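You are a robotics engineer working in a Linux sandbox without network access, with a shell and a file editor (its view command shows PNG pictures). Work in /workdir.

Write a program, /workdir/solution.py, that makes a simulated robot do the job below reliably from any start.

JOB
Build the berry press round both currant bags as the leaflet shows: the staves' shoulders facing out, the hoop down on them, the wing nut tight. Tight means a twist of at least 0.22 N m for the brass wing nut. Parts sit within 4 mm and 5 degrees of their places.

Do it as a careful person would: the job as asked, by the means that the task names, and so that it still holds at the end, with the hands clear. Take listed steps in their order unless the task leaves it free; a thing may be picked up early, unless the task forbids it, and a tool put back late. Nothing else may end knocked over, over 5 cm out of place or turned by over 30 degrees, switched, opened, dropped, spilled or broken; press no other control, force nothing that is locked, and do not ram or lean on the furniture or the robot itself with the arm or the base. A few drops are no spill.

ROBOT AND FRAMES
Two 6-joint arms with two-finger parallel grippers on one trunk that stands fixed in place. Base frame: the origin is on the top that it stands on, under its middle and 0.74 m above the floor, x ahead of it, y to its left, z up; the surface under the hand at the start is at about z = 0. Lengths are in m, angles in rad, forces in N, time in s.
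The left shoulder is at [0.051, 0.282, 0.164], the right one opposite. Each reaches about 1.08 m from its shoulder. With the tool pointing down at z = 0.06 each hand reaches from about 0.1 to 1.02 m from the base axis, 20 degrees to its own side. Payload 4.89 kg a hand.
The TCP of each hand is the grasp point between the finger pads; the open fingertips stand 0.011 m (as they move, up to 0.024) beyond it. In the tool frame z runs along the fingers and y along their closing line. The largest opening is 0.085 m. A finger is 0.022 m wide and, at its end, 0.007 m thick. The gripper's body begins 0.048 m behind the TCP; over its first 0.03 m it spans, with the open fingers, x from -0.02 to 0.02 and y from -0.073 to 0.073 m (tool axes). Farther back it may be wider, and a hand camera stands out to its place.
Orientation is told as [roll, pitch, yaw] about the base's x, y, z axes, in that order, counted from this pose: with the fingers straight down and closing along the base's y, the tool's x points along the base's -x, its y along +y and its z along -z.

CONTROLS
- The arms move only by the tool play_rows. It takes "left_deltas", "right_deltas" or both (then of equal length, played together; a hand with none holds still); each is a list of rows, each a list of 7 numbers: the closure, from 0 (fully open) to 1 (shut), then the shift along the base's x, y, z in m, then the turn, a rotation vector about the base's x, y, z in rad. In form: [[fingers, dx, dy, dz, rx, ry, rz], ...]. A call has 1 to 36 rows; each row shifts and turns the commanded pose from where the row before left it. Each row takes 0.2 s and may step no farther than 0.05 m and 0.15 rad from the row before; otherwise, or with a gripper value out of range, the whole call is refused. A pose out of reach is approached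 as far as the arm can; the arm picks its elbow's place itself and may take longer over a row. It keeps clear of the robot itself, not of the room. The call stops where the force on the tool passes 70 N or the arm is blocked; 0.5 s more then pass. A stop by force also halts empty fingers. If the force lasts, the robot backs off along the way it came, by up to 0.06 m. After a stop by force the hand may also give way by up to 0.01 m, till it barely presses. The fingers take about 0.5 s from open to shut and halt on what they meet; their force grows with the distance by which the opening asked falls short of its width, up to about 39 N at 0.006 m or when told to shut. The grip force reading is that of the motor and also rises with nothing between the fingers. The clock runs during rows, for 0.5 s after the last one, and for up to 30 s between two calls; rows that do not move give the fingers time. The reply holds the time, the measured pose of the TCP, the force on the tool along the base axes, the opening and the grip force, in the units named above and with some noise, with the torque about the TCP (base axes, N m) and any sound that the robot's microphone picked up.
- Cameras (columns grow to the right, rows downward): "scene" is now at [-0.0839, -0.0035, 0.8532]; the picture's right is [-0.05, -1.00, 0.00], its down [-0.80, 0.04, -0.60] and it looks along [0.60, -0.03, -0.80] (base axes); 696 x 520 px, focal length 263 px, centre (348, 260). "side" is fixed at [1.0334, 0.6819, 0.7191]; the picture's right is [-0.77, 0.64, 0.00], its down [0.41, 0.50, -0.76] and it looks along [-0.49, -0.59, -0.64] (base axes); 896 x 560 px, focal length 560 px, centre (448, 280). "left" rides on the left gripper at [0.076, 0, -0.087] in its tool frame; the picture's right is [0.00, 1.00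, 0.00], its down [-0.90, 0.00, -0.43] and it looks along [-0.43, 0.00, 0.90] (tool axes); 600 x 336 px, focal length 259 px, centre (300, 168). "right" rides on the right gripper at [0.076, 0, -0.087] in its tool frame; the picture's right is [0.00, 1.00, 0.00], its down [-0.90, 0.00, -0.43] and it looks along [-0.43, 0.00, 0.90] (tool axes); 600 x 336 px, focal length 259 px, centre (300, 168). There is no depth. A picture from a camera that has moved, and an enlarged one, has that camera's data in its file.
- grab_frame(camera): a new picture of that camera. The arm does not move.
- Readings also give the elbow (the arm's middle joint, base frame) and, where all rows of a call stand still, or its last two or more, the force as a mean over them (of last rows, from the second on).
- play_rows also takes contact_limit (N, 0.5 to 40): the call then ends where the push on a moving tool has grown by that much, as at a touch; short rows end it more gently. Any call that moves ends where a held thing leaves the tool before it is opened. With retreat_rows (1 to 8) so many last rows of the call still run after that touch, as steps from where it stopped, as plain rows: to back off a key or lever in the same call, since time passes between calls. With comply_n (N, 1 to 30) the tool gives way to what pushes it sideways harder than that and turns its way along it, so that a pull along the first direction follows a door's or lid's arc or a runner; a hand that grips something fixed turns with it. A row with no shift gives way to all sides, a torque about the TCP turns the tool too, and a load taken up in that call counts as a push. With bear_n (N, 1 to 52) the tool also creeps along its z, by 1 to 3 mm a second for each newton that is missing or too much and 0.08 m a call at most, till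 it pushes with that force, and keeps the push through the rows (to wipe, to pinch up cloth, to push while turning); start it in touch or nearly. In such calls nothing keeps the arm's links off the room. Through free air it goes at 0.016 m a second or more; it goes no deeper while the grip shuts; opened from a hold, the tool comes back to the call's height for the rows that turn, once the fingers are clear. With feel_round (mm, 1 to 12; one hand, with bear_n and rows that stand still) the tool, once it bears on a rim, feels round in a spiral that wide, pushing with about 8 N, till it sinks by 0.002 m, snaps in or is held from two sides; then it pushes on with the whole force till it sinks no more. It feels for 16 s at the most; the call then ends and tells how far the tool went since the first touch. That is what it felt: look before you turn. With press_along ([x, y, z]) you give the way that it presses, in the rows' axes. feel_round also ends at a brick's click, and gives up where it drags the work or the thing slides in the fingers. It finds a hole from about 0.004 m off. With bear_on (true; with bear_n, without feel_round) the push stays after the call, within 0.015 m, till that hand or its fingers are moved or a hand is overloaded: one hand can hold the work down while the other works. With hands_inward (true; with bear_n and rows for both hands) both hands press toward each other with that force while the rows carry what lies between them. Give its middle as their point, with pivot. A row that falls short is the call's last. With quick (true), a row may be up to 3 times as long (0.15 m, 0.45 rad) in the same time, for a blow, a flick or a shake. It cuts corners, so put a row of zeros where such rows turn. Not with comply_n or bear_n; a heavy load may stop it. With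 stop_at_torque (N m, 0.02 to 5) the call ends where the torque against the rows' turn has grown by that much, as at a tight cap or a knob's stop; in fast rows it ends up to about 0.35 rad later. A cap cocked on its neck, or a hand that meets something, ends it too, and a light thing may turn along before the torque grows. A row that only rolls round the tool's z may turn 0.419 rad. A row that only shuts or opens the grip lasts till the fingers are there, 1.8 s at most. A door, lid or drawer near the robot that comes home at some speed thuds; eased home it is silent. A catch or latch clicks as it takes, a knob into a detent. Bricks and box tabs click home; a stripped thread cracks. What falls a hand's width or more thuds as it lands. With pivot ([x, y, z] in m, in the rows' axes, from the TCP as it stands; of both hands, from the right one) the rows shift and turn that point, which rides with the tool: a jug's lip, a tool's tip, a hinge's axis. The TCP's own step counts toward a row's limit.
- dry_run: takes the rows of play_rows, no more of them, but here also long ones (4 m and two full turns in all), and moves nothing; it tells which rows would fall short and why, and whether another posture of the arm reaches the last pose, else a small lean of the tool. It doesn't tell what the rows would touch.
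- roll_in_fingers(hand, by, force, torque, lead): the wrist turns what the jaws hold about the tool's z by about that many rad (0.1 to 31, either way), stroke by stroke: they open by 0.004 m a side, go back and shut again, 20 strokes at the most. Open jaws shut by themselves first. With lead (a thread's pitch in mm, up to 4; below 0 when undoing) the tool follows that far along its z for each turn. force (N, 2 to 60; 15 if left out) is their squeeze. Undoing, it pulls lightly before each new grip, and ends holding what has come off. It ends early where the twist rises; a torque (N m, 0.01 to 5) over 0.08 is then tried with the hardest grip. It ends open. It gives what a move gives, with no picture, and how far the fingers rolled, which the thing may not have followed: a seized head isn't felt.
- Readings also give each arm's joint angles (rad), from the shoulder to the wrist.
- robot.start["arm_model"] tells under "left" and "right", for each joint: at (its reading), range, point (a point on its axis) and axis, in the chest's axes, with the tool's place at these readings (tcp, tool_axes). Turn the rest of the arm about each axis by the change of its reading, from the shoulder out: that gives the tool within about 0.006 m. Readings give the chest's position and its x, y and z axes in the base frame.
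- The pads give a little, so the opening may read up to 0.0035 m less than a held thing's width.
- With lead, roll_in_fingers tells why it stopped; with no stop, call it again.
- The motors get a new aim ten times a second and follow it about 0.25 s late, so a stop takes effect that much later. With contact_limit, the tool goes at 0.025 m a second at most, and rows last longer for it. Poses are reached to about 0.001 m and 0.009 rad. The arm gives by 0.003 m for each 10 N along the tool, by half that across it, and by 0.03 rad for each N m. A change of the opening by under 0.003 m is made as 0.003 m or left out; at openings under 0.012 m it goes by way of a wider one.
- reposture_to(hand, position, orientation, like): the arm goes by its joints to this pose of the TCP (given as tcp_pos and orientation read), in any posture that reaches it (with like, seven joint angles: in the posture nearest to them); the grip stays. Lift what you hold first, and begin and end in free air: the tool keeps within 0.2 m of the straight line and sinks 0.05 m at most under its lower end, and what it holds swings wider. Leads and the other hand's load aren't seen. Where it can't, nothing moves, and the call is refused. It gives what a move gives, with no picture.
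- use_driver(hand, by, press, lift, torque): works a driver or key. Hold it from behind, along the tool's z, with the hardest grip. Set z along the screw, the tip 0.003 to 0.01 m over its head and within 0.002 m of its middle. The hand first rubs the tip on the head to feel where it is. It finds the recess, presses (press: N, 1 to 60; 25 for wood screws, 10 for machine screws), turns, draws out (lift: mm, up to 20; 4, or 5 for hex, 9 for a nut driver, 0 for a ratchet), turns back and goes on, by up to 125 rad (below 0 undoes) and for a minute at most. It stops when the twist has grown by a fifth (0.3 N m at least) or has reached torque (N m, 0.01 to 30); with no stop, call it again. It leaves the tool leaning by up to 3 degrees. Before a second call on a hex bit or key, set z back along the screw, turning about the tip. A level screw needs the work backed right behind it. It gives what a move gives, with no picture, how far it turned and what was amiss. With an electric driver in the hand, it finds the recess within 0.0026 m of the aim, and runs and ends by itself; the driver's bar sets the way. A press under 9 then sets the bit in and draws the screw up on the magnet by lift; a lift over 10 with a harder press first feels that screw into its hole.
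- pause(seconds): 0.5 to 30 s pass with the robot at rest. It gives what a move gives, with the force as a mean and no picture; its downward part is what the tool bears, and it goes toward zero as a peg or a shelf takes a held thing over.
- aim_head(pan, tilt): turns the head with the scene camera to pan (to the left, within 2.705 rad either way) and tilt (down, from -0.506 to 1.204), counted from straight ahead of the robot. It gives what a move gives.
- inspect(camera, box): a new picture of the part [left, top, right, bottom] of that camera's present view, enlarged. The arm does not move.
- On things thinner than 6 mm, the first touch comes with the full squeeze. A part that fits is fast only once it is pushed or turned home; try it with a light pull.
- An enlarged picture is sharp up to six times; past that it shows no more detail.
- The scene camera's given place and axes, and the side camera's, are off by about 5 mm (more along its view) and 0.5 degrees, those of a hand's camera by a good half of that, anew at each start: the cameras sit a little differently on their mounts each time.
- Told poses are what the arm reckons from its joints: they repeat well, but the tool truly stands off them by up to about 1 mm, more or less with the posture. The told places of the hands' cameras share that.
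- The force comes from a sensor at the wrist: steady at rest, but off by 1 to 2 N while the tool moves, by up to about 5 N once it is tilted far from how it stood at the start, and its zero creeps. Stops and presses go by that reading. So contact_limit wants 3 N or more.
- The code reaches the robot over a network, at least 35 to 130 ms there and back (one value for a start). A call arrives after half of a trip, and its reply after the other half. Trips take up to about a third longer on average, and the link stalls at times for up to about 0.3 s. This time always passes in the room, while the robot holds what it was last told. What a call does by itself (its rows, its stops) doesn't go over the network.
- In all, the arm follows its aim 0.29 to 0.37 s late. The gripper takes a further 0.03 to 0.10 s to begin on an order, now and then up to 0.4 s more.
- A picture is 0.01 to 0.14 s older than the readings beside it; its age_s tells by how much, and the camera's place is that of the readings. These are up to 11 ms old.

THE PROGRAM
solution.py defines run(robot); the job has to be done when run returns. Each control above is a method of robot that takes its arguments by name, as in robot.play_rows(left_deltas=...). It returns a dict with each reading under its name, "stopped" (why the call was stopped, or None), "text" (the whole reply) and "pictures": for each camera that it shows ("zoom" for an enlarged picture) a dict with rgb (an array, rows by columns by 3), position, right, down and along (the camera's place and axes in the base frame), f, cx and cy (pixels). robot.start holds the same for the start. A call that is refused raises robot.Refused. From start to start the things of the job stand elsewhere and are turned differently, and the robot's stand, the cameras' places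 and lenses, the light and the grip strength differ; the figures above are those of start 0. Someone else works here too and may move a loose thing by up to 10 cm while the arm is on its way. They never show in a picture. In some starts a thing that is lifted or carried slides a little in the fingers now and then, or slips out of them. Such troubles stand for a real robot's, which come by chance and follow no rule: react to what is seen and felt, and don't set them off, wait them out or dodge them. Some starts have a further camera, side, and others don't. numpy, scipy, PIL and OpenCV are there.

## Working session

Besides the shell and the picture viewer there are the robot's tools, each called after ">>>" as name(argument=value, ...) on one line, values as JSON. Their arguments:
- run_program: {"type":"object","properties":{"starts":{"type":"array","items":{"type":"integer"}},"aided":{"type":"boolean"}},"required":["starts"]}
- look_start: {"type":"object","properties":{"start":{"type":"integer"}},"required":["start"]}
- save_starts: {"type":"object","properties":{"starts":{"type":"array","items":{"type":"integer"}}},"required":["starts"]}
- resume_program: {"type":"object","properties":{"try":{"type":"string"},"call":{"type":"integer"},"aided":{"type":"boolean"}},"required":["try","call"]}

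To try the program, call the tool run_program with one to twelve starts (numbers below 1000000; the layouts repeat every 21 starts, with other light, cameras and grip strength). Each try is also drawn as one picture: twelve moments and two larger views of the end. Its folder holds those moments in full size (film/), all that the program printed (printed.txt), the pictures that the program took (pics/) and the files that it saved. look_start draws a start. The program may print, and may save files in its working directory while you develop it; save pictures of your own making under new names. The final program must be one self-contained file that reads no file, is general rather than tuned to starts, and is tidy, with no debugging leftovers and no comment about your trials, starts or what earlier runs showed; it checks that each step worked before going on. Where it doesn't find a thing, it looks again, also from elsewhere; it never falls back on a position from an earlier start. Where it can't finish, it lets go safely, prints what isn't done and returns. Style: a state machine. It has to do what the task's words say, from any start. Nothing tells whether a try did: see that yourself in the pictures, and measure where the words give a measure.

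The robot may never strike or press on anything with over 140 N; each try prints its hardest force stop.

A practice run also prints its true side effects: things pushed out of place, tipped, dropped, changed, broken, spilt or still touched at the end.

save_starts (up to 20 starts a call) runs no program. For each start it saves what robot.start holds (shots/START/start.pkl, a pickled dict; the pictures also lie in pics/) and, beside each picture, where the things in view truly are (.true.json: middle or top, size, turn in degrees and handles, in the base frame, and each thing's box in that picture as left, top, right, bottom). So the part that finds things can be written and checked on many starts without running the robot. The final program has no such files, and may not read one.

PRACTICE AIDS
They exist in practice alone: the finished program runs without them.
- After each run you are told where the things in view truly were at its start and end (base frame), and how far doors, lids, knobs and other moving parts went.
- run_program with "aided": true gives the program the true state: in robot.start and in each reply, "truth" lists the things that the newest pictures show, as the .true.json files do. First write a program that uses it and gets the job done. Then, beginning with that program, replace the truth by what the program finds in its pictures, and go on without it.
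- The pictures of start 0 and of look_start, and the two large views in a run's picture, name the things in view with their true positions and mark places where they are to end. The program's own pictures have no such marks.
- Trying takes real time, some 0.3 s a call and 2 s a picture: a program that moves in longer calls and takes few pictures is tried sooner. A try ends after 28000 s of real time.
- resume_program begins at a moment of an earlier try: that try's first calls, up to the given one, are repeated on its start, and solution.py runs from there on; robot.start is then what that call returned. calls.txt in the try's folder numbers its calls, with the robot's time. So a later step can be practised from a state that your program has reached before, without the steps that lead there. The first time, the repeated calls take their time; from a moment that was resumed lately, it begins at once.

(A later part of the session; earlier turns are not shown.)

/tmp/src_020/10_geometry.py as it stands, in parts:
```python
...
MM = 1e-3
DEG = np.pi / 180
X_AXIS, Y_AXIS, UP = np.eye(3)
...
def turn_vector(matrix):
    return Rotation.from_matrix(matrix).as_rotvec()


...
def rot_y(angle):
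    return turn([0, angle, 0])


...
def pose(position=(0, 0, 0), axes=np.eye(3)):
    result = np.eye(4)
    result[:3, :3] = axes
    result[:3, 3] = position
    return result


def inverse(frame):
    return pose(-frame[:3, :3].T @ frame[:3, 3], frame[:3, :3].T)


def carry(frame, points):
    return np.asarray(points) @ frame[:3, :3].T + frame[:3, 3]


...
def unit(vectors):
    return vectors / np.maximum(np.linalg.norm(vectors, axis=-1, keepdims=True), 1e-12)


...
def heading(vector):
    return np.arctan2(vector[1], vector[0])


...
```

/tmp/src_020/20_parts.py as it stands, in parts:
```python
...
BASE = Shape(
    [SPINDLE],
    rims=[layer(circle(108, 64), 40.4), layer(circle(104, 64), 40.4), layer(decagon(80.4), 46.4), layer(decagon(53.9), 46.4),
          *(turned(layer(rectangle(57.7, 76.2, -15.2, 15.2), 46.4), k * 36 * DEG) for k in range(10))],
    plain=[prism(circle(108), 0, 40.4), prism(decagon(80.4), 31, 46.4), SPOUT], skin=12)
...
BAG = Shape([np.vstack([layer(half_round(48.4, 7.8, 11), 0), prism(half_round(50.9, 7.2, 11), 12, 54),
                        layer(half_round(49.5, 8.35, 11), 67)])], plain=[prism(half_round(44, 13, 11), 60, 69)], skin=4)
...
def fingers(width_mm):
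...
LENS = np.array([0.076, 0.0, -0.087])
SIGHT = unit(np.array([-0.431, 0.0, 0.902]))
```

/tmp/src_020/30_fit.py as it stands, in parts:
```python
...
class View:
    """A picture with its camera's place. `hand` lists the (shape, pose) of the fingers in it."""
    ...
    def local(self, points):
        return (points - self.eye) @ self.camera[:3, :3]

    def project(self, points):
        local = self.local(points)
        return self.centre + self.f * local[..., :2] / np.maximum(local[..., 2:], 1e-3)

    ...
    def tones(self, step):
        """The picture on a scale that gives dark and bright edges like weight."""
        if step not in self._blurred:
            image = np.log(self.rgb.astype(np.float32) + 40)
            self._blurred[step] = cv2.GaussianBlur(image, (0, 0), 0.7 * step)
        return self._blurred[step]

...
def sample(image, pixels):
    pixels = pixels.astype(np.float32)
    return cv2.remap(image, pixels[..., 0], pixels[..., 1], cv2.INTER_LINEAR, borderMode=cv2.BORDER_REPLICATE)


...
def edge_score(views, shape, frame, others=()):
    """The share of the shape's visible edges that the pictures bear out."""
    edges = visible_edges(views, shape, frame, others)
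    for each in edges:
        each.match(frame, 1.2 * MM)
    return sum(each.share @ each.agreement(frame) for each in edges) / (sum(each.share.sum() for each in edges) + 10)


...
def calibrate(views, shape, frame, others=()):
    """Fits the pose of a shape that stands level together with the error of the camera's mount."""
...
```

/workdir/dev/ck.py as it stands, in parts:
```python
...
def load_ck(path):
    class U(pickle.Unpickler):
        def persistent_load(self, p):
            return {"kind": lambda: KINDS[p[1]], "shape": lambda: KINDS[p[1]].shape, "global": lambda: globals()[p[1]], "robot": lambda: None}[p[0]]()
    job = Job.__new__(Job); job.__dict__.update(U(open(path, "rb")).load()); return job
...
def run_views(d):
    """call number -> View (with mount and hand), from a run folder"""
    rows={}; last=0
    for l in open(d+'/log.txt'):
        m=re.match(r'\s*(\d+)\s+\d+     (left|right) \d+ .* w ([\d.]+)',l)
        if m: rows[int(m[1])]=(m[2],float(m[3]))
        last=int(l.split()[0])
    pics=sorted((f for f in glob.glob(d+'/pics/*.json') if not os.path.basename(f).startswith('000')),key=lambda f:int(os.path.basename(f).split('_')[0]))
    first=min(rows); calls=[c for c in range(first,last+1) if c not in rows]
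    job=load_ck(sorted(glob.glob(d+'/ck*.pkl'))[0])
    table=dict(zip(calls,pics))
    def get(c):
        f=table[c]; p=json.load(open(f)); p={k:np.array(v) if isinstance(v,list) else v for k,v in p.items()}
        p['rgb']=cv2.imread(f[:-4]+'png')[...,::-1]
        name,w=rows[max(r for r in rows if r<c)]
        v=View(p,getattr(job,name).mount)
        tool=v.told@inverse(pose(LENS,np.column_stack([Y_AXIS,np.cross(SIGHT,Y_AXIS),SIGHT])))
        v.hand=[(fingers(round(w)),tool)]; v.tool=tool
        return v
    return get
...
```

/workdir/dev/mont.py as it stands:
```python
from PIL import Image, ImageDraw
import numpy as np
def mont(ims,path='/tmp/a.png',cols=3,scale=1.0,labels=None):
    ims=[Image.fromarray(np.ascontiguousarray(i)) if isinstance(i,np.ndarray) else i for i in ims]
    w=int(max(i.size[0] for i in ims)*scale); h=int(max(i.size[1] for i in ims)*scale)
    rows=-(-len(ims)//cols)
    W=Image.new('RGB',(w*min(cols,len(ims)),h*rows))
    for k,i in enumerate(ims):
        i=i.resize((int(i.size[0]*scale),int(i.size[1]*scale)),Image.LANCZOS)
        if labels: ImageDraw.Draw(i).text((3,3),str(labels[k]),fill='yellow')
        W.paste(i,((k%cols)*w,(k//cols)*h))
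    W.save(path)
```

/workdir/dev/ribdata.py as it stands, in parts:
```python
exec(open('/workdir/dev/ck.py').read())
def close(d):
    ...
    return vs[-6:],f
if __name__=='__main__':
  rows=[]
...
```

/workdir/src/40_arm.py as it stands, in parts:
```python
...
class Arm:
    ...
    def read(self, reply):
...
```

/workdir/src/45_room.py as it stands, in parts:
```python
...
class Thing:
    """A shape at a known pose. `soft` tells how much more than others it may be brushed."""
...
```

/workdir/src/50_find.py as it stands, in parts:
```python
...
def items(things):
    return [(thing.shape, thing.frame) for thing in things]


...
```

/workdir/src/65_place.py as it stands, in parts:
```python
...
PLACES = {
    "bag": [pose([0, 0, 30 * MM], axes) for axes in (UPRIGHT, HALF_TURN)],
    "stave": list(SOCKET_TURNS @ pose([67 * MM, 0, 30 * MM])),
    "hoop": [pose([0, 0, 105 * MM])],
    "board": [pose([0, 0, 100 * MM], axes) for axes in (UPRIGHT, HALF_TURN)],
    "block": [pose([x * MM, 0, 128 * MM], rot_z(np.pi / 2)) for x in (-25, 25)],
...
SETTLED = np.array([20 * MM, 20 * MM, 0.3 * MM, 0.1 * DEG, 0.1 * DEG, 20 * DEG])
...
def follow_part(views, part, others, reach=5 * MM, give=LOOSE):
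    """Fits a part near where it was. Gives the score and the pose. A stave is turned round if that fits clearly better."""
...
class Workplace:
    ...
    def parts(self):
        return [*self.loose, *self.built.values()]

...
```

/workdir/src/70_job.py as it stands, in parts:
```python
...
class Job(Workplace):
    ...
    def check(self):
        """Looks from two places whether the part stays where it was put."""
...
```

```bash
cd /workdir && grep -n "held thing left\|!!\|==\|gripped\|in hand" runs/023_start29/log.txt | cut -d: -f2- | awk '$1>=330' | cut -c1-170; grep -h "gripped" runs/023_start2[39]/log.txt | awk '{print $5}' | sort | uniq -c | sort -rn | head -3
```

```text
 339   494 == stave 6 right [0.623 -0.454 0.058] merit 0.792 16 10 give 0 t 645.3
 348   503   gripped -0.1 33.3 [-0.9 -0.4 0.9]
 352   514   in hand 0.82 0.769 [0.598 -0.499 0.004] [0.055 0.273 0.492] 11.9
 363   530 == stave 5 right [0.52 -0.489 0.057] merit 0.881 16 10 give 0 t 691.7
 372   538   gripped -0.1 32.7 [-0.8 0.8 0.9]
 374   541     right 26 {} at [514.9 -433.9 250.1] roll -1.44 F [-0.5 0.4 0.1] T [0.01 -0.08 0.02] w 0 stopped in row 8 (right hand): the held thing left the tool; the co
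 374   541 !! Setback the right arm did not arrive: stopped in row 8 (right hand): the held thing left the tool; the commanded pose is now the measured one
 403   572 == stave 5 right [0.322 -0.228 0.049] merit 0.507 16 10 give 0 t 733.4
 412   583   gripped -0.1 33 [-0.4 1.7 1.3]
 415   592   in hand 0.794 0.752 [0.52 -0.646 0.043] [-0.072 -0.033 -0.214] 11.9
 426   608 == stave 4 right [0.571 -0.409 0.024] merit 0.0493 16 10 give 0 t 784.3
 435   617   gripped -0.1 33.2 [0 1.4 1.9]
 438   625   in hand 0.794 0.716 [-1 -0.1 1.1] [0.137 0.058 -0.051] 11.9
 449   639 == hoop 0 left [0.462 0.192 0.025] merit 0.955 16 10 give 0 t 236.1
 453   646 == hoop 0 left [0.458 0.191 0.025] merit 0.955 16 10 give 0 t 841.4
 462   657   gripped 0 32.9 [-0.4 -0.3 0.4]
 465   664   in hand 0.888 0.83 [1 0.9 0.8] [0.2 0.2 -1.9] 14
 476   686 == board 0 left [0.611 0.186 0.024] merit 0.392 16 3 give 0 t 878.1
 479   693 == board 0 left [0.609 0.183 0.024] merit 0.392 16 3 give 0 t 886.9
 485   701 == board 0 left [0.608 0.184 0.021] merit 0.392 16 3 give 0 t 896.8
 494   708   gripped 0 32.4 [0.2 0.2 1]
 498   717   in hand 0.832 0.784 [-1.1 -0.7 1.1] [0 -0.5 -1] 14
 509   737 == board 1 left [0.615 0.391 0.022] merit 0.365 16 3 give 0 t 943.0
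 512   743 == board 1 left [0.618 0.388 0.022] merit 0.365 16 3 give 0 t 951.1
 521   750   gripped 0 33 [-1.1 -0.5 0.4]
 523   755     left 31 {} at [542.0 80.3 257.8] roll -0.327 F [-0.2 -0.2 -0.2] T [0.03 -0.01 -0.01] w 0 stopped in row 22 (left hand): the held thing left the tool; the c
 523   755 !! Setback the left arm did not arrive: stopped in row 22 (left hand): the held thing left the tool; the commanded pose is now the measured one
 552   783 == board 1 left [0.549 0.126 0.019] merit 0.437 16 3 give 0 t 993.7
 555   790 == board 1 left [0.544 0.122 0.019] merit 0.437 16 3 give 0 t 1006.6
 564   796   gripped 0 32.4 [-0.5 -0.4 0.1]
 567   802   in hand 0.884 0.831 [1.6 -0.8 -0.5] [-0.105 -0.315 -0.523] 14
 568   804 !! Setback the press's base is not where it was
 571   829   in hand 0.875 0.823 [-1 1.1 -1] [0.051 -0.147 -0.036] 14
 580   837 == board 1 left [0.57 0.278 0.022] merit 0.351 16 3 give 0 t 1058.5
 589   844   gripped 0 32.5 [-0.4 0.1 1.1]
 592   850   in hand 0.842 0.794 [1.1 -1.2 0] [-1.1 0.3 -0.9] 14
 593   851 !! Setback the press's base is not where it was
 596   892   in hand 0.799 0.753 [-0.2 1.5 -0.2] [0.786 -0.501 -0.11] 14
 605   901 == board 1 left [0.571 0.278 0.022] merit 0.218 16 3 give 0 t 1113.1
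 614   908   gripped 0 32.9 [-0.7 -1.1 1]
 617   916   in hand 0.884 0.828 [1.5 -1.1 0.2] [-0.4 -0.1 -0.8] 14
 618   917 !! Setback the press's base is not where it was
 621   948   in hand 0.873 0.821 [-1.2 1.3 -0.1] [0.245 0.114 -0.059] 14
 630   957 == board 1 left [0.57 0.277 0.022] merit 0.176 16 3 give 0 t 1167.6
 639   964   gripped 0 32.5 [-0.5 0.5 0.5]
 642   971   in hand 0.845 0.789 [1.5 -1 0.4] [-1.1 0.1 -0.9] 14
 643   972 !! Setback the press's base is not where it was
 646   999   in hand 0.784 0.741 [-0.3 1.4 0] [0.9 -0.5 -0.1] 14
 655  1008 == board 1 left [0.571 0.277 0.022] merit 0.109 16 3 give 0 t 1221.2
 664  1017   gripped 0 33 [-0.4 -0.6 0.5]
 667  1023   in hand 0.886 0.829 [1.9 -0.9 0] [-0.446 -0.1 -0.77] 14
 668  1023 !! Setback the press's base is not where it was
 671  1048   in hand 0.86 0.806 [-0.9 0.9 -0.7] [0.43 -0.005 -0.097] 14
 680  1058 == board 1 left [0.57 0.278 0.022] merit 0.0879 16 3 give 0 t 1275.2
 689  1066   gripped 0 32.8 [-0.1 0.3 0.7]
 692  1072   in hand 0.848 0.792 [1.5 -0.9 0.6] [-1.3 0.2 -0.6] 14
 693  1073 !! Setback the press's base is not where it was
 695  1100     left 23 {} at [546.6 264.4 259.1] roll -0.039 F [-0.4 -0.3 0.3] T [0.01 -0.08 0.02] w 0 stopped in row 14 (left hand): the held thing left the tool; the co
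 695  1100 !! Setback the left arm did not arrive: stopped in row 14 (left hand): the held thing left the tool; the commanded pose is now the measured one
 714  1118 == board 1 left [0.564 0.23 0.021] merit 0.437 16 3 give 0 t 1327.1
 717  1123 == board 1 left [0.564 0.227 0.022] merit 0.437 16 3 give 0 t 1336.3
 726  1130   gripped 0 32.4 [-0.4 -0.3 0.4]
 729  1137   in hand 0.889 0.834 [1.3 -1 0.7] [-0.209 0.127 -0.609] 14
 730  1138 !! Setback the press's base is not where it was
 733  1163   in hand 0.877 0.823 [-1.2 1.5 -0.5] [0.283 0.085 -0.135] 14
 742  1172 == board 1 left [0.57 0.277 0.022] merit 0.376 16 3 give 0 t 1387.9
 751  1180   gripped 0 32.4 [0.2 0.9 1.4]
 754  1186   in hand 0.77 0.799 [1.3 -1 0.6] [-1 2 -0.6] 14
 755  1186 !! Setback the press's base is not where it was
 758  1209   in hand 0.776 0.744 [-0.7 1.2 -0] [0.9 -0.2 -0.2] 14
 767  1218 == board 1 left [0.57 0.275 0.022] merit 0.218 16 3 give 0 t 1440.9
 776  1225   gripped 0 33 [-1.1 -1 0.2]
 779  1232   in hand 0.886 0.833 [1.2 -1.1 0] [-0.6 -0 -0.9] 14
 790  1252 == block 0 left [0.447 0.383 0.021] merit 0.731 16 10 give 0 t 1483.5
 794  1259 == block 0 left [0.451 0.384 0.021] merit 0.731 16 10 give 0 t 1496.3
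 803  1265   gripped 0.1 33.4 [-0.8 -0.3 -0.2]
 807  1273   in hand 0.793 0.5 [1.7 -2 0.1] [-1 0.2 -0.8] 24.1
 818  1284 == block 1 left [0.395 0.389 0.019] merit 0.731 16 10 give 0 t 1540.4
 822  1291 == block 1 left [0.398 0.391 0.019] merit 0.731 16 10 give 0 t 1555.7
 831  1297   gripped 0.1 33.2 [-0.6 -0.4 0.6]
 833  1300     left 36 {} at [405.5 289.9 200.9] roll 0.205 F [-0.6 0.1 0.1] T [-0.02 -0.09 0.01] w 0 stopped in row 17 (left hand): the held thing left the tool; the com
 833  1300 !! Setback the left arm did not arrive: stopped in row 17 (left hand): the held thing left the tool; the commanded pose is now the measured one
 862  1322 == block 1 left [0.408 0.303 0.021] merit 0.748 16 10 give 0 t 1595.6
 871  1331   gripped 0.1 32.9 [-0.6 -0.1 -0.1]
 874  1336   in hand 0.552 0.783 [-2.9 -1.9 2.5] [0.1 6.7 -1.2] 24.1
 885  1349 == plate 0 right [0.622 -0.355 0.018] merit 1.01 16 10 give 0 t 835.0
 895  1361   gripped -0.6 32.5 [0 -0.9 -1.2]
 898  1371   in hand 0.817 0.769 [0.275 -0.133 -0.023] [0.234 0.026 -0.061] 30.4
 910  1388 == nut 0 left [0.462 0.193 0.025] merit 0.774 16 10 give 0 t 1649.4
 914  1394 == nut 0 left [0.459 0.193 0.025] merit 0.774 16 10 give 0 t 1707.8
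 923  1401   gripped -0.6 32.8 [-0.4 -0.1 0]
 927  1412   in hand 0.847 0.791 [-0.7 -1.3 0.9] [0.3 -0.2 -0.9] 30.4
      6 33
      5 32.4
      4 32.9
```

```bash
cd /workdir/runs/023_start29 && grep "  base" log.txt | awk '$1>=440 && $1<=900' | cut -c1-70 | tr '\n' ';' ; ls o05[67]* o0779* o0780* o08[78]* o1*; python -c "
import cv2, numpy as np,glob
fs=['o0568_nobase','o0780_base','o0874_held',glob.glob('o1*final*')[0][:-4]]
ims=[cv2.resize(cv2.imread(f+'.jpg'),(600,336)) for f in fs]
rows=[np.hstack(ims[i:i+2]) for i in range(0,4,2)]
cv2.imwrite('/workdir/dev/m.png',np.vstack(rows))"
```

```text
 448   638   base 0.695 [-0.082 0.483 0.65] -0.422; 466   665   base 0.71 [-4.1 1.2 -0.1] 1.39; 475   677   base 0.738 [0 -1 -0.5] -0.125; 499   719   base 0.646 [1.7 0.4 0.6] -0.0109; 508   733   base 0.719 [0.45 0.8 -0.046] -0.0788; 552   774   base 0.528 [8.1 0.9 -1.4] 0.174; 568   804   base 0.304 [-4.8 -4.7 -0.1] -0.6; 593   851   base 0.329 [-5.8 -2.6 -0.2] -0.603; 618   917   base 0.308 [-3.5 -5.4 0.2] -0.418; 643   972   base 0.298 [-5.5 1 -0.1] 0.617; 668  1023   base 0.32 [-4.7 -4.8 -0] -0.681; 693  1073   base 0.313 [-5.7 0.6 0.2] 0.422; 714  1114   base 0.577 [-0.9 -1.2 0.7] 0.017; 730  1138   base 0.332 [-4.9 1.5 0.1] -0.493; 755  1186   base 0.318 [-5.1 1.8 -0] 0.226; 780  1233   base 0.433 [-7.3 -1.7 -0.2] -1.13; 789  1249   base 0.714 [-0.9 0 0.1] 1.19; 808  1274   base 0.713 [0.3 2.1 0.1] -0.228; 817  1282   base 0.708 [-0.544 0.474 -0.044] 0.148; 862  1316   base 0.51 [9.2 -2.6 -1.4] -0.0628; 875  1337   base 0.694 [-7.4 1.9 -0.1] 0.095; 884  1348   base 0.713 [-1 0.3 -0.1] -0.121; 899  1372   base 0.593 [2.3 -2.2 0.2] -0.822;o0561_approach.jpg
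o0567_held.jpg
o0568_nobase.jpg
o0571_held.jpg
o0779_held.jpg
o0780_base.jpg
o0874_held.jpg
o0875_base.jpg
o0884_base.jpg
o0885_put.jpgls: cannot access 'o1*': No such file or directory
Traceback (most recent call last):
  File "<string>", line 3, in <module>
    fs=['o0568_nobase','o0780_base','o0874_held',glob.glob('o1*final*')[0][:-4]]
                                                 ~~~~~~~~~~~~~~~~~~~~~~^^^
IndexError: list index out of range
```

View /workdir/dev/m.png

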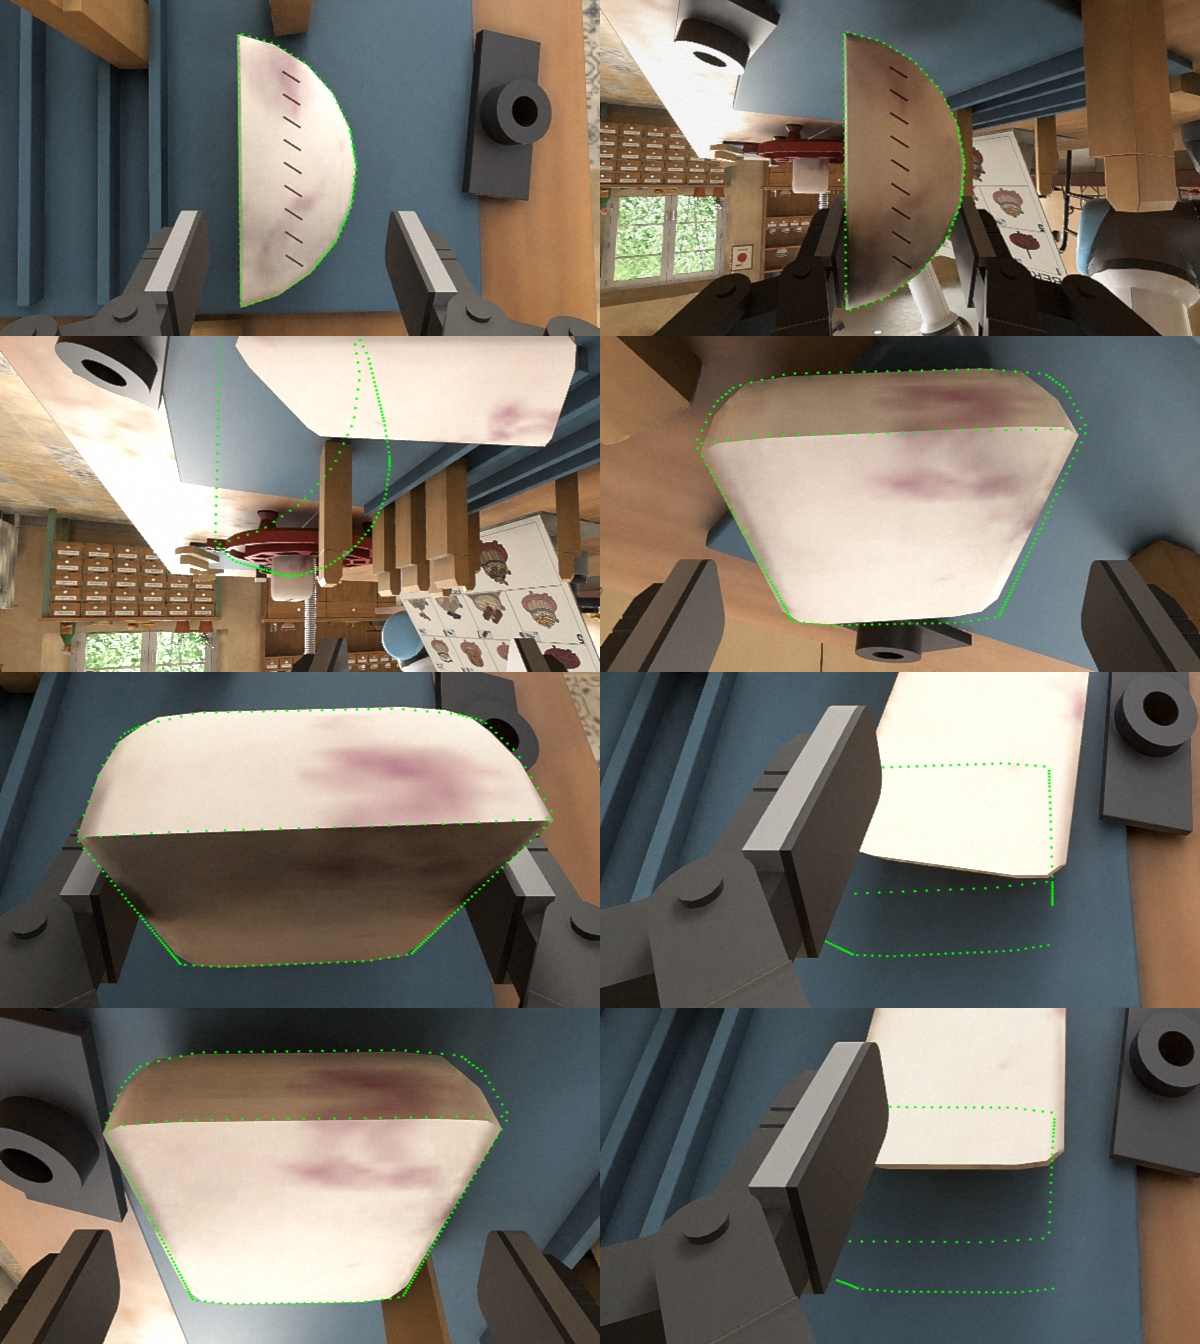

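```bash
cd /workdir/runs && grep -h "mount" 023*/log.txt 020*/log.txt | cut -c12-120; for d in 023* 020* 019*; do echo -n "$d: "; grep "  base" $d/log.txt | awk '{gsub(/[][]/,""); if ($5*$5+$6*$6>9) printf "%s:(%s,%s)%s ", $1,$5,$6,$4}'; echo; done; cd 023_start29;  python -c "
import cv2, numpy as np,glob
fs=['o0568_nobase','o0552_stock','o0874_held',glob.glob('o*final*')[0][:-4]]
ims=[cv2.resize(cv2.imread(f+'.jpg'),(600,336)) for f in fs]
rows=[np.hstack(ims[i:i+2]) for i in range(0,4,2)]
cv2.imwrite('/workdir/dev/m.png',np.vstack(rows))"
```

```text
mount right 6 [-2.8 1.6 -0.7] [0.005 -0.114 -0.184] 0.923 [0.441 -0.058] 89.4
mount left 6 [1.5 0.7 -5.1] [-0.036 0.297 -0.465] 0.948 [0.442 -0.059] 89.3
    left 35 {'bear_n': 3, 'stop_at_torque': 0.25} at [440.5 -59.3 198.6] roll 1.82 F [0.1 1 0.6] T [-0.01 0.0
mount right 6 [-1.4 -0.8 -2.8] [0.04 -0.05 -0.07] 0.888 [0.498 0.033] 85.3
mount left 6 [1.1 1.7 5.9] [0.055 -0.17 -0.098] 0.964 [0.499 0.033] 85.5
mount right 6 [0.7 1.7 0.4] [0.1 0.2 -0.9] 0.842 [0.477 0.082] 93.2
mount left 6 [-1.6 -0.6 -1.3] [0.159 0.104 -0.158] 0.908 [0.478 0.082] 92.9
    left 35 {'bear_n': 3, 'stop_at_torque': 0.25} at [477.2 81.6 198.0] roll 1.74 F [1.1 -1.2 1.1] T [0.05 0.
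mount right 6 [1.5 0.1 -0.3] [-0.03 -0.03 -0.184] 0.839 [0.472 -0.055] 90.7
mount left 6 [-3.6 1.8 1.7] [-0.022 0.284 -0.629] 0.898 [0.471 -0.054] 91.7
    left 35 {'bear_n': 3, 'stop_at_torque': 0.25} at [471.7 -54.1 198.6] roll 1.82 F [0 -0.7 0.5] T [-0.04 0.
mount right 5 [-0.9 1.5 -4.9] [-0.097 -0.179 -0.108] 0.948 [0.461 0.1] 89.9
mount left 6 [-2 -0.6 2.9] [0.02 0.255 -0.756] 0.932 [0.462 0.099] 90.6
    left 35 {'bear_n': 3, 'stop_at_torque': 0.25} at [461.5 98.3 198.9] roll 1.76 F [-0.9 0.2 0.5] T [0.03 -0
mount right 6 [-2.3 -1.4 0.3] [0.185 -0.026 0.243] 0.902 [0.499 -0.004] 90.3
mount left 6 [-1.4 -1.5 5.2] [-0.164 0.113 0.291] 0.937 [0.499 -0.002] 90.3
mount right 6 [1.7 0.9 5.9] [0.369 -0.237 0.374] 0.92 [0.442 0.036] 90.4
mount left 6 [-3.4 2.7 -1.5] [-0.093 0.075 0.301] 0.948 [0.442 0.037] 90.3
    left 35 {'bear_n': 3, 'stop_at_torque': 0.25} at [442.6 37.7 198.7] roll 1.79 F [0.6 1.1 1.4] T [-0.07 -0
mount right 6 [-0.7 0.7 -3.9] [0.194 -0.277 -0.323] 0.869 [0.463 -0.1] 90.3
mount left 6 [-0.3 3.9 2.6] [0.16 0.467 -0.174] 0.928 [0.461 -0.1] 90.1
    left 35 {'bear_n': 3, 'stop_at_torque': 0.25} at [461.8 -100.3 198.9] roll 1.81 F [-0.8 -0.8 0.7] T [0.01
mount right 6 [1.4 -0.7 -5.1] [-0.105 0.41 0.011] 0.835 [0.45 -0.006] -87.9
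mount left 6 [2.1 -2.1 1.5] [-0.089 -0.417 0.619] 0.881 [0.451 -0.005] -88.5
    left 35 {'bear_n': 3, 'stop_at_torque': 0.25} at [449.6 -5.8 199.4] roll 1.72 F [-0.2 2.4 2.1] T [-0.2 -0
mount right 6 [-1.4 1.8 3.9] [-0.105 0.119 -0.299] 0.841 [0.46 -0.018] 97
mount left 6 [1.8 0.6 5.2] [-0.027 -0.141 -0.2] 0.943 [0.461 -0.019] 97.2
    left 35 {'bear_n': 3, 'stop_at_torque': 0.25} at [460.2 -18.9 198.6] roll 1.82 F [0.2 -0.3 0.5] T [0.05 0
mount right 6 [0.5 -0.4 1.5] [-0.071 -0.144 0.573] 0.859 [0.463 0.1] 89.7
mount left 6 [1.7 -0.1 -0.9] [-0.363 -0.356 0.362] 0.913 [0.462 0.101] 89.6
    left 35 {'bear_n': 3, 'stop_at_torque': 0.25} at [462.4 100.6 199.3] roll 1.77 F [-0.1 -0.6 0.9] T [0.07 
mount right 6 [-1.3 2 -8] [-0.247 0.253 0.183] 0.949 [0.442 0.036] -89.6
mount left 6 [2.3 0.4 1.1] [-0.025 -0.017 0.232] 0.854 [0.442 0.035] -89.9
    left 35 {'bear_n': 3, 'stop_at_torque': 0.25} at [441.8 35.1 199.9] roll 1.68 F [0.5 0.4 -0.1] T [-0.1 0.
mount right 6 [-0.9 3.2 1.2] [-0.082 -0.15 0.227] 0.869 [0.455 -0.02] 84.6
mount left 6 [-1.6 0.2 3.4] [-0.354 -0.546 0.576] 0.909 [0.454 -0.02] 84.4
    left 35 {'bear_n': 3, 'stop_at_torque': 0.25} at [454.7 -19.9 198.8] roll 1.79 F [-0.2 0 2] T [-0.01 -0.0
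mount right 6 [-2.4 -1.3 5.6] [0.302 -0.086 -0.092] 0.927 [0.471 -0.054] 90.5
mount left 6 [0.2 -1.6 3.5] [-0.221 -0.033 -0.022] 0.856 [0.472 -0.053] 90.5
    left 35 {'bear_n': 3, 'stop_at_torque': 0.25} at [471.8 -54.1 198.9] roll 1.72 F [-1.3 -0.9 0.6] T [0 -0.
023_start22: 
023_start23: 
023_start24: 79:(2.8,1.7)0.88 199:(-5.5,0.2)0.677 228:(3.7,1)0.85 549:(-3.9,-0.6)0.493 608:(3.1,2.2)0.74 
023_start29: 466:(-4.1,1.2)0.71 552:(8.1,0.9)0.528 568:(-4.8,-4.7)0.304 593:(-5.8,-2.6)0.329 618:(-3.5,-5.4)0.308 643:(-5.5,1)0.298 668:(-4.7,-4.8)0.32 693:(-5.7,0.6)0.313 730:(-4.9,1.5)0.332 755:(-5.1,1.8)0.318 780:(-7.3,-1.7)0.433 862:(9.2,-2.6)0.51 875:(-7.4,1.9)0.694 899:(2.3,-2.2)0.593 
023_start34: 
023_start35: 171:(3,-0.3)0.705 197:(-5.8,1.8)0.618 248:(6.4,-1)0.734 338:(-6.5,1.1)0.711 389:(5.3,-1.3)0.686 492:(-5.8,1.3)0.733 543:(6.2,-1.5)0.728 618:(-5.9,1.3)0.693 669:(6.4,-1.1)0.736 783:(-6.3,1.4)0.705 834:(5.5,-1.5)0.737 
023_start40: 79:(-2.8,4)0.94 
020_start11: 67:(-5.3,-3.9)0.764 
020_start15: 79:(3,1.3)0.755 116:(-3.2,0.5)0.646 
020_start16: 
020_start17: 79:(-3.4,2.1)0.801 
020_start19: 79:(-1.8,-3)0.806 
020_start4: 79:(-4.6,4.7)0.772 116:(-3.2,0.6)0.639 142:(6.7,0.7)0.671 531:(-3.6,-0.2)0.769 
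020_start8: 
019_start10: 79:(2.3,6.3)0.611 
019_start17: 
019_start18: 
019_start4: 79:(-4.5,4.8)0.785 
019_start5: 69:(2,5)0.74 
019_start6: 
019_start7: 79:(3.4,-3.7)0.797 
019_start9: 
```

```bash
cd /workdir && cat > dev/caltest.py <<'E'
exec(open('/workdir/dev/ck.py').read())
def note(*a,level=1): pass
def early(d):
    """(arm -> (survey views, close views)) of the first round"""
    pics=sorted((f for f in glob.glob(d+'/pics/*.json') if not os.path.basename(f).startswith('000')),key=lambda f:int(os.path.basename(f).split('_')[0]))
    out={'right':([],[]),'left':([],[])}; tiles=[]; order=['right','left']; 
    def load(f):
        p=json.load(open(f)); p={k:np.array(v) if isinstance(v,list) else v for k,v in p.items()}; p['rgb']=cv2.imread(f[:-4]+'png')[...,::-1]; return p
    def hand(v):
        tool=v.told@inverse(pose(LENS,np.column_stack([Y_AXIS,np.cross(SIGHT,Y_AXIS),SIGHT]))); v.hand=[(fingers(85),tool)]; return v
    for f in pics:
        if 'scene' in f: continue
        p=load(f)
        central=abs(p['cx']-300)<2 and abs(p['cy']-168)<2
        if central: out[order[0]][1].append(hand(View(p)))
        else:
            if out[order[0]][1]:
                order.pop(0)
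                if not order: break
            tiles.append(p)
            if len(tiles)==4:
                out[order[0]][0].append(hand(View(dict(tiles[0],rgb=np.vstack([np.hstack([t['rgb'] for t in tiles[k:k+2]]) for k in (0,2)])))));tiles=[]
    return out
if __name__=='__main__':
  for d in sys.argv[1:]:
    job=load_ck(sorted(glob.glob(d+'/ck*.pkl'))[0]); E=early(d)
    tr=json.load(open(glob.glob(f'/workdir/shots/{int(d.split("start")[1])%21}/pics/*scene.true.json')[0]))
    for arm,(sv,cl) in E.items():
        line=f"{d[-8:]} {arm:5s} {len(sv)} {len(cl)}"
        for use in (cl,cl+sv[-3:]):
            fr,m=calibrate(use,BASE,job.base.frame)
            for v in sv+cl: v.camera=v.told@m
            s,f2=follow_part(sv[-3:],Thing(BASE,fr),[],10*MM,SETTLED)
            line+=f" | yaw {heading(fr[:,0])/DEG:.2f} xy {(fr[:2,3]/MM).round(1)} t {(m[:3,3]/MM).round(1)} r {(turn_vector(m[:3,:3])/DEG).round(2)} sc {edge_score(cl,BASE,fr):.2f} surv {((f2-fr)[:2,3]/MM).round(1)}"
        print(line,flush=True)
E
python dev/caltest.py runs/023_start29 runs/023_start35 runs/023_start24 runs/023_start34 runs/020_start4; python - <<'E'
import json,glob
t=json.load(open(glob.glob('/workdir/shots/8/pics/*scene.true.json')[0])); print(str(t)[:500])
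E
```

```text
_start29 right 5 6 | yaw 90.61 xy [472.3 -55.5] t [ 1.8  0.1 -0.3] r [-0.02 -0.07 -0.12] sc 0.84 surv [-0.6  0.1] | yaw 90.41 xy [472.3 -55.5] t [ 2.3  0.3 -0.2] r [ 0.01 -0.16  0.06] sc 0.84 surv [0.  0.1]
_start29 left  5 6 | yaw 91.69 xy [470.9 -54.2] t [-3.6  1.8  1.7] r [-0.02  0.28 -0.63] sc 0.90 surv [ 8.6 -1.1] | yaw 90.44 xy [470.8 -54.2] t [-2.6  2.8  1.6] r [0.13 0.1  0.6 ] sc 0.87 surv [-0.1  0.3]
_start35 right 5 6 | yaw 90.37 xy [498.8  -3.6] t [-2.4 -1.3  0.3] r [ 0.2  -0.02  0.23] sc 0.90 surv [2.4 0. ] | yaw 90.83 xy [498.8  -3.6] t [-2.8 -1.   0.2] r [ 0.24  0.05 -0.22] sc 0.90 surv [-0.  -0.3]
_start35 left  5 6 | yaw 90.29 xy [498.7  -2.4] t [-1.4 -1.5  5.2] r [-0.16  0.11  0.29] sc 0.94 surv [-3.5  0.5] | yaw 90.89 xy [498.7  -2.4] t [-1.9 -1.8  5.2] r [-0.21  0.2  -0.3 ] sc 0.93 surv [ 0. -0.]
_start24 right 5 6 | yaw 93.25 xy [477.4  81.7] t [0.7 1.7 0.3] r [ 0.08  0.25 -0.96] sc 0.84 surv [-3.7 -1. ] | yaw 92.70 xy [477.4  81.6] t [1.4 1.2 0.2] r [ 0.01  0.14 -0.4 ] sc 0.84 surv [ 0.1 -0.3]
_start24 left  5 6 | yaw 92.91 xy [478.2  82.1] t [-1.6 -0.6 -1.3] r [ 0.16  0.1  -0.16] sc 0.91 surv [0.4 0.1] | yaw 92.72 xy [478.2  82.1] t [-1.  -1.1 -1.3] r [0.09 0.01 0.03] sc 0.91 surv [-0.   0.1]
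_start34 right 5 5 | yaw 90.00 xy [461.3 100.2] t [-1.3  1.4 -5.1] r [-0.12 -0.11 -0.19] sc 0.96 surv [0.5 0.2] | yaw 90.08 xy [461.3 100.2] t [-1.9  1.1 -5. ] r [-0.16 -0.02 -0.26] sc 0.96 surv [0.1 0.2]
_start34 left  5 6 | yaw 90.65 xy [462.3  98.9] t [-2.  -0.6  2.9] r [ 0.02  0.25 -0.76] sc 0.93 surv [ 2.2 -0.5] | yaw 90.03 xy [462.3  98.9] t [-1.1 -0.9  2.9] r [-0.03  0.12 -0.15] sc 0.92 surv [-0.   0.1]
0_start4 right 5 6 | yaw 84.60 xy [455.2 -19.9] t [-0.7  3.1  1.5] r [-0.07 -0.18  0.25] sc 0.87 surv [2.3 0.6] | yaw 85.03 xy [455.3 -19.9] t [-0.3  3.9  1.4] r [ 0.04 -0.23 -0.2 ] sc 0.86 surv [ 0.1 -0.3]
0_start4 left  5 6 | yaw 84.42 xy [454.1 -20.5] t [-1.6  0.2  3.4] r [-0.35 -0.55  0.58] sc 0.91 surv [-3.1  0.9] | yaw 85.00 xy [454.2 -20.4] t [-2.7  0.2  3.4] r [-0.37 -0.37  0.  ] sc 0.90 surv [0.  0.1]
{'time_s': 0.0, 'things': [{'name': 'red press base', 'centre': [0.482, -0.055, 0.099], 'size': [0.216, 0.236, 0.197], 'yaw': 90.0, 'tilt': 0, 'foot_top_z': [0.0, 0.197], 'box': [319, 237, 388, 303]}, {'name': 'oak press stave', 'centre': [0.402, -0.467, 0.056], 'size': [0.018, 0.03, 0.096], 'yaw': 180.0, 'tilt': 0, 'foot_top_z': [0.008, 0.104], 'box': [481, 267, 503, 288]}, {'name': 'oak press stave', 'centre': [0.538, -0.289, 0.056], 'size': [0.018, 0.03, 0.096], 'yaw': -172.0, 'tilt': 0, 'foo
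```

View /workdir/dev/m.png

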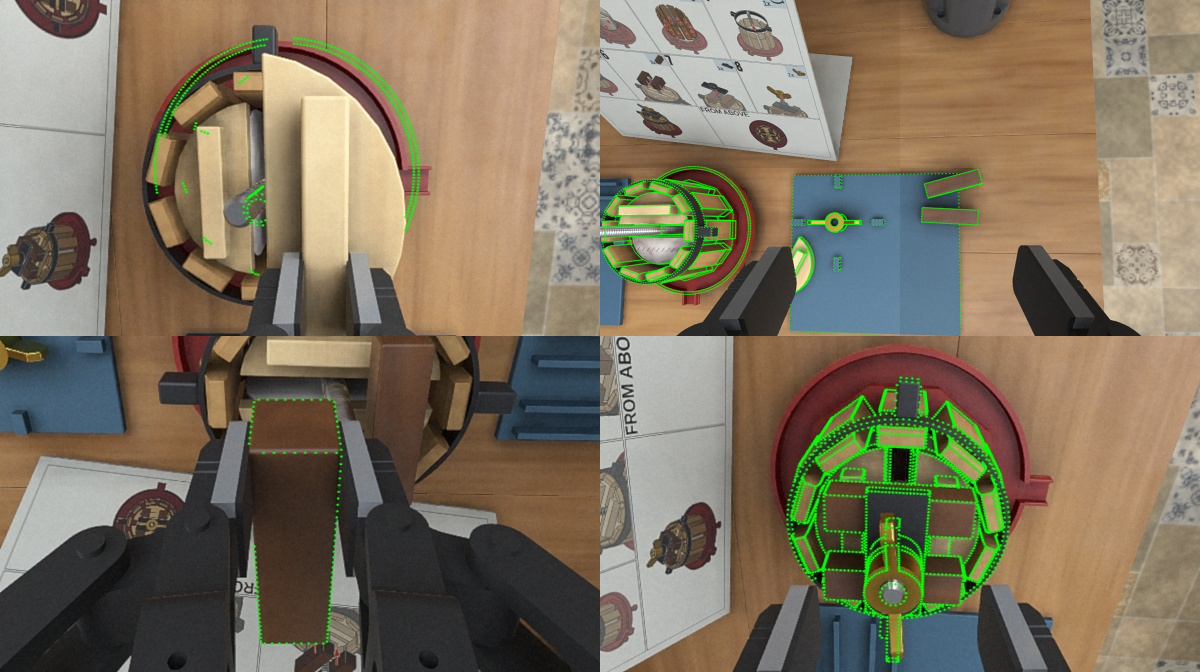

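```bash
cd /workdir && python - <<'E'
import json,glob
seen=set()
for k in range(20):
    t=json.load(open(glob.glob(f'/workdir/shots/{k}/pics/*scene.true.json')[0]))
    for x in t['things']:
        if x['name'] not in seen: seen.add(x['name']); print(x)
E
ls runs/023_start29 | grep -v "^o0\|^ck" 
```

```text
{'name': 'red press base', 'centre': [0.479, -0.011, 0.099], 'size': [0.216, 0.236, 0.197], 'yaw': 94.0, 'tilt': 0, 'foot_top_z': [0.0, 0.197], 'box': [315, 246, 373, 301]}
{'name': 'oak press stave', 'centre': [0.419, -0.435, 0.056], 'size': [0.018, 0.03, 0.096], 'yaw': -178.0, 'tilt': 0, 'foot_top_z': [0.008, 0.104], 'box': [452, 269, 470, 286]}
{'name': 'muslin currant bag', 'centre': [0.557, -0.249, 0.043], 'size': [0.102, 0.044, 0.07], 'yaw': 92.0, 'tilt': 0, 'foot_top_z': [0.008, 0.078], 'box': [388, 242, 415, 261]}
{'name': 'half-round press board', 'centre': [0.654, 0.365, 0.021], 'size': [0.111, 0.048, 0.028], 'yaw': 74.0, 'tilt': 11, 'foot_top_z': [0.0, 0.042], 'box': [242, 238, 267, 250]}
{'name': 'dark press block', 'centre': [0.658, 0.461, 0.012], 'size': [0.024, 0.09, 0.024], 'yaw': 81.0, 'tilt': 0, 'foot_top_z': [0.0, 0.024], 'box': [221, 235, 236, 255]}
calls.txt
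film
film.png
log.txt
pics
printed.txt
solution.py
```

```bash
cd /workdir
cat > dev/seamdata.py <<'E'
exec(open('/workdir/dev/ck.py').read())
def note(*a,level=1): pass
out=[]
for d in sorted(glob.glob('/workdir/runs/02[03]_start*')):
    get=run_views(d); L=open(d+'/log.txt').read().split('\n')
    cks=sorted(glob.glob(d+'/ck*.pkl')); cur=None; n=0
    for l in L:
        w=l.split()
        if len(w)>3 and w[2]=='==':
            cur=None
            if w[3]=='bag' and n<9:
                job=load_ck([c for c in cks if int(os.path.basename(c)[2:6])==int(w[0])][0]); mid=np.array(re.search(r'\[(.*?)\]',l)[1].split(),float)
                cur=min((p for p in job.loose if p.kind.name=='bag'),key=lambda p:np.linalg.norm(p.middle-mid)); slot=w[4]; phase=0
        if cur is not None and len(w)>3 and w[2]=='seen':
            phase+=1
            if phase==3:
                if slot=='None': continue
                cur.frame=job.base.frame@PLACES['bag'][int(slot)]
            v=get(int(w[0])); s,cur.frame=follow_part([v],cur,job.parts(),8*MM); n+=1
            v._blurred={}; v._responses={}
            out.append((d[-10:],int(w[0]),phase,s,cur.frame.copy(),dict(rgb=v.rgb,position=v.camera[:3,3],right=v.camera[:3,0],down=v.camera[:3,1],along=v.camera[:3,2],f=v.f,cx=v.centre[0]+.5,cy=v.centre[1]+.5),v.tool,len(v.hand) and v.hand[0][0].corners[:,1].max()))
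pickle.dump(out,open('/workdir/dev/seam.pkl','wb'))
ims=[]
for name,c,ph,s,f,p,tool,_ in out[::2][:42]:
    v=View(p); f=f if f[2,2]>-0.3 else f@pose(BAG.middle,rot_y(np.pi))@pose(-BAG.middle)
    g=np.stack(np.meshgrid(np.arange(-50,50,.5),np.arange(5,55,.5),[68.]),-1)[:,:,0]*MM
    im=sample(v.rgb,v.project(carry(f,g))); im[::20,::4]=0; ims.append(im)
mont(ims,'/workdir/dev/m.png',6); print(len(out))
E
python dev/seamdata.py
```

```text
92
```

View /workdir/dev/m.png

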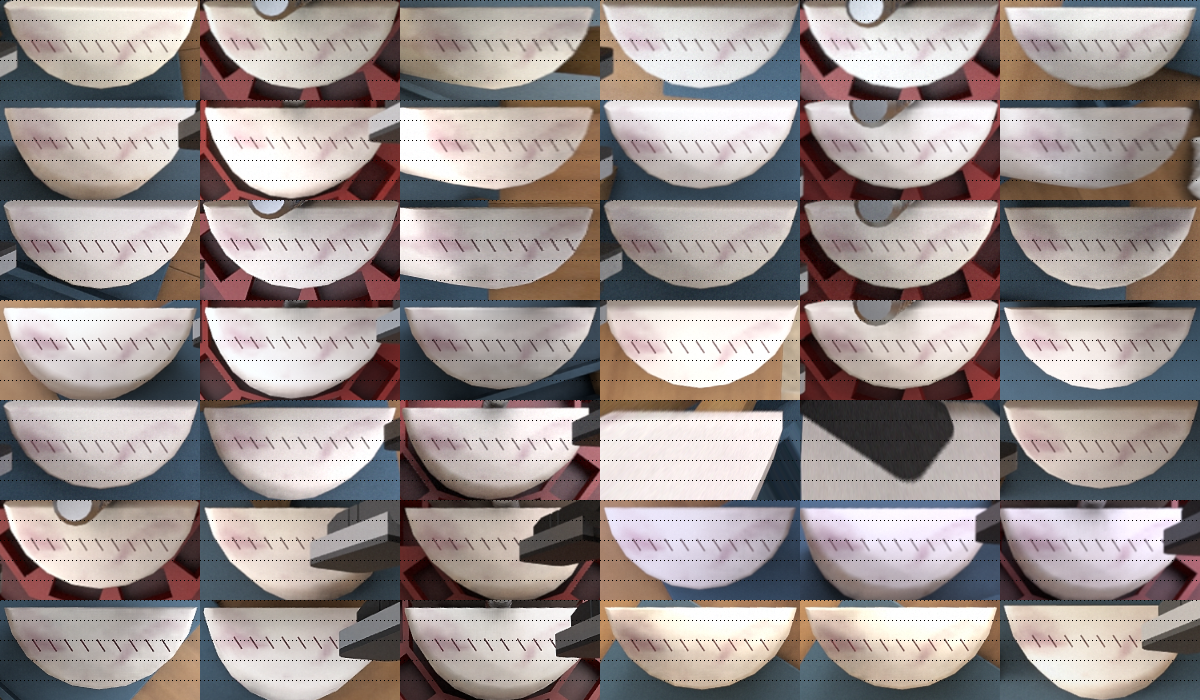

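```bash
cd /workdir && cat > dev/t1.py <<'E'
exec(open('/workdir/dev/ck.py').read())
out=pickle.load(open('/workdir/dev/seam.pkl','rb')); R=[]
for name,c,ph,s,f,p,tool,ymax in out:
    v=View(p); f=f if f[2,2]>-0.3 else f@pose(BAG.middle,rot_y(np.pi))@pose(-BAG.middle)
    if f[2,2]<0.8: continue
    r=[]
    for y in (27.5,17,37):
        pts=carry(f,np.array([(x,y,68) for x in np.arange(-25,25,.25)])*MM)
        t=sample(v.tones(1),v.project(pts)[None])[0].mean(1)
        d=ndimage.grey_closing(t,17)-t
        r.append(np.median(d.reshape(5,-1).max(1)))
    R.append((*r,unit(v.eye-pts[100])@f[:3,2],v.local(pts[100])[2]/v.f/MM))
R=np.array(R); np.set_printoptions(precision=3)
print(len(R)); print(np.percentile(R,[0,5,50,95,100],axis=0))
E
python dev/t1.py
```

```text
84
[[0.172 0.003 0.002 0.612 0.344]
 [0.207 0.004 0.004 0.699 0.347]
 [0.35  0.01  0.009 0.976 0.391]
 [0.657 0.022 0.017 0.988 0.461]
 [0.845 0.038 0.021 0.995 0.467]]
```

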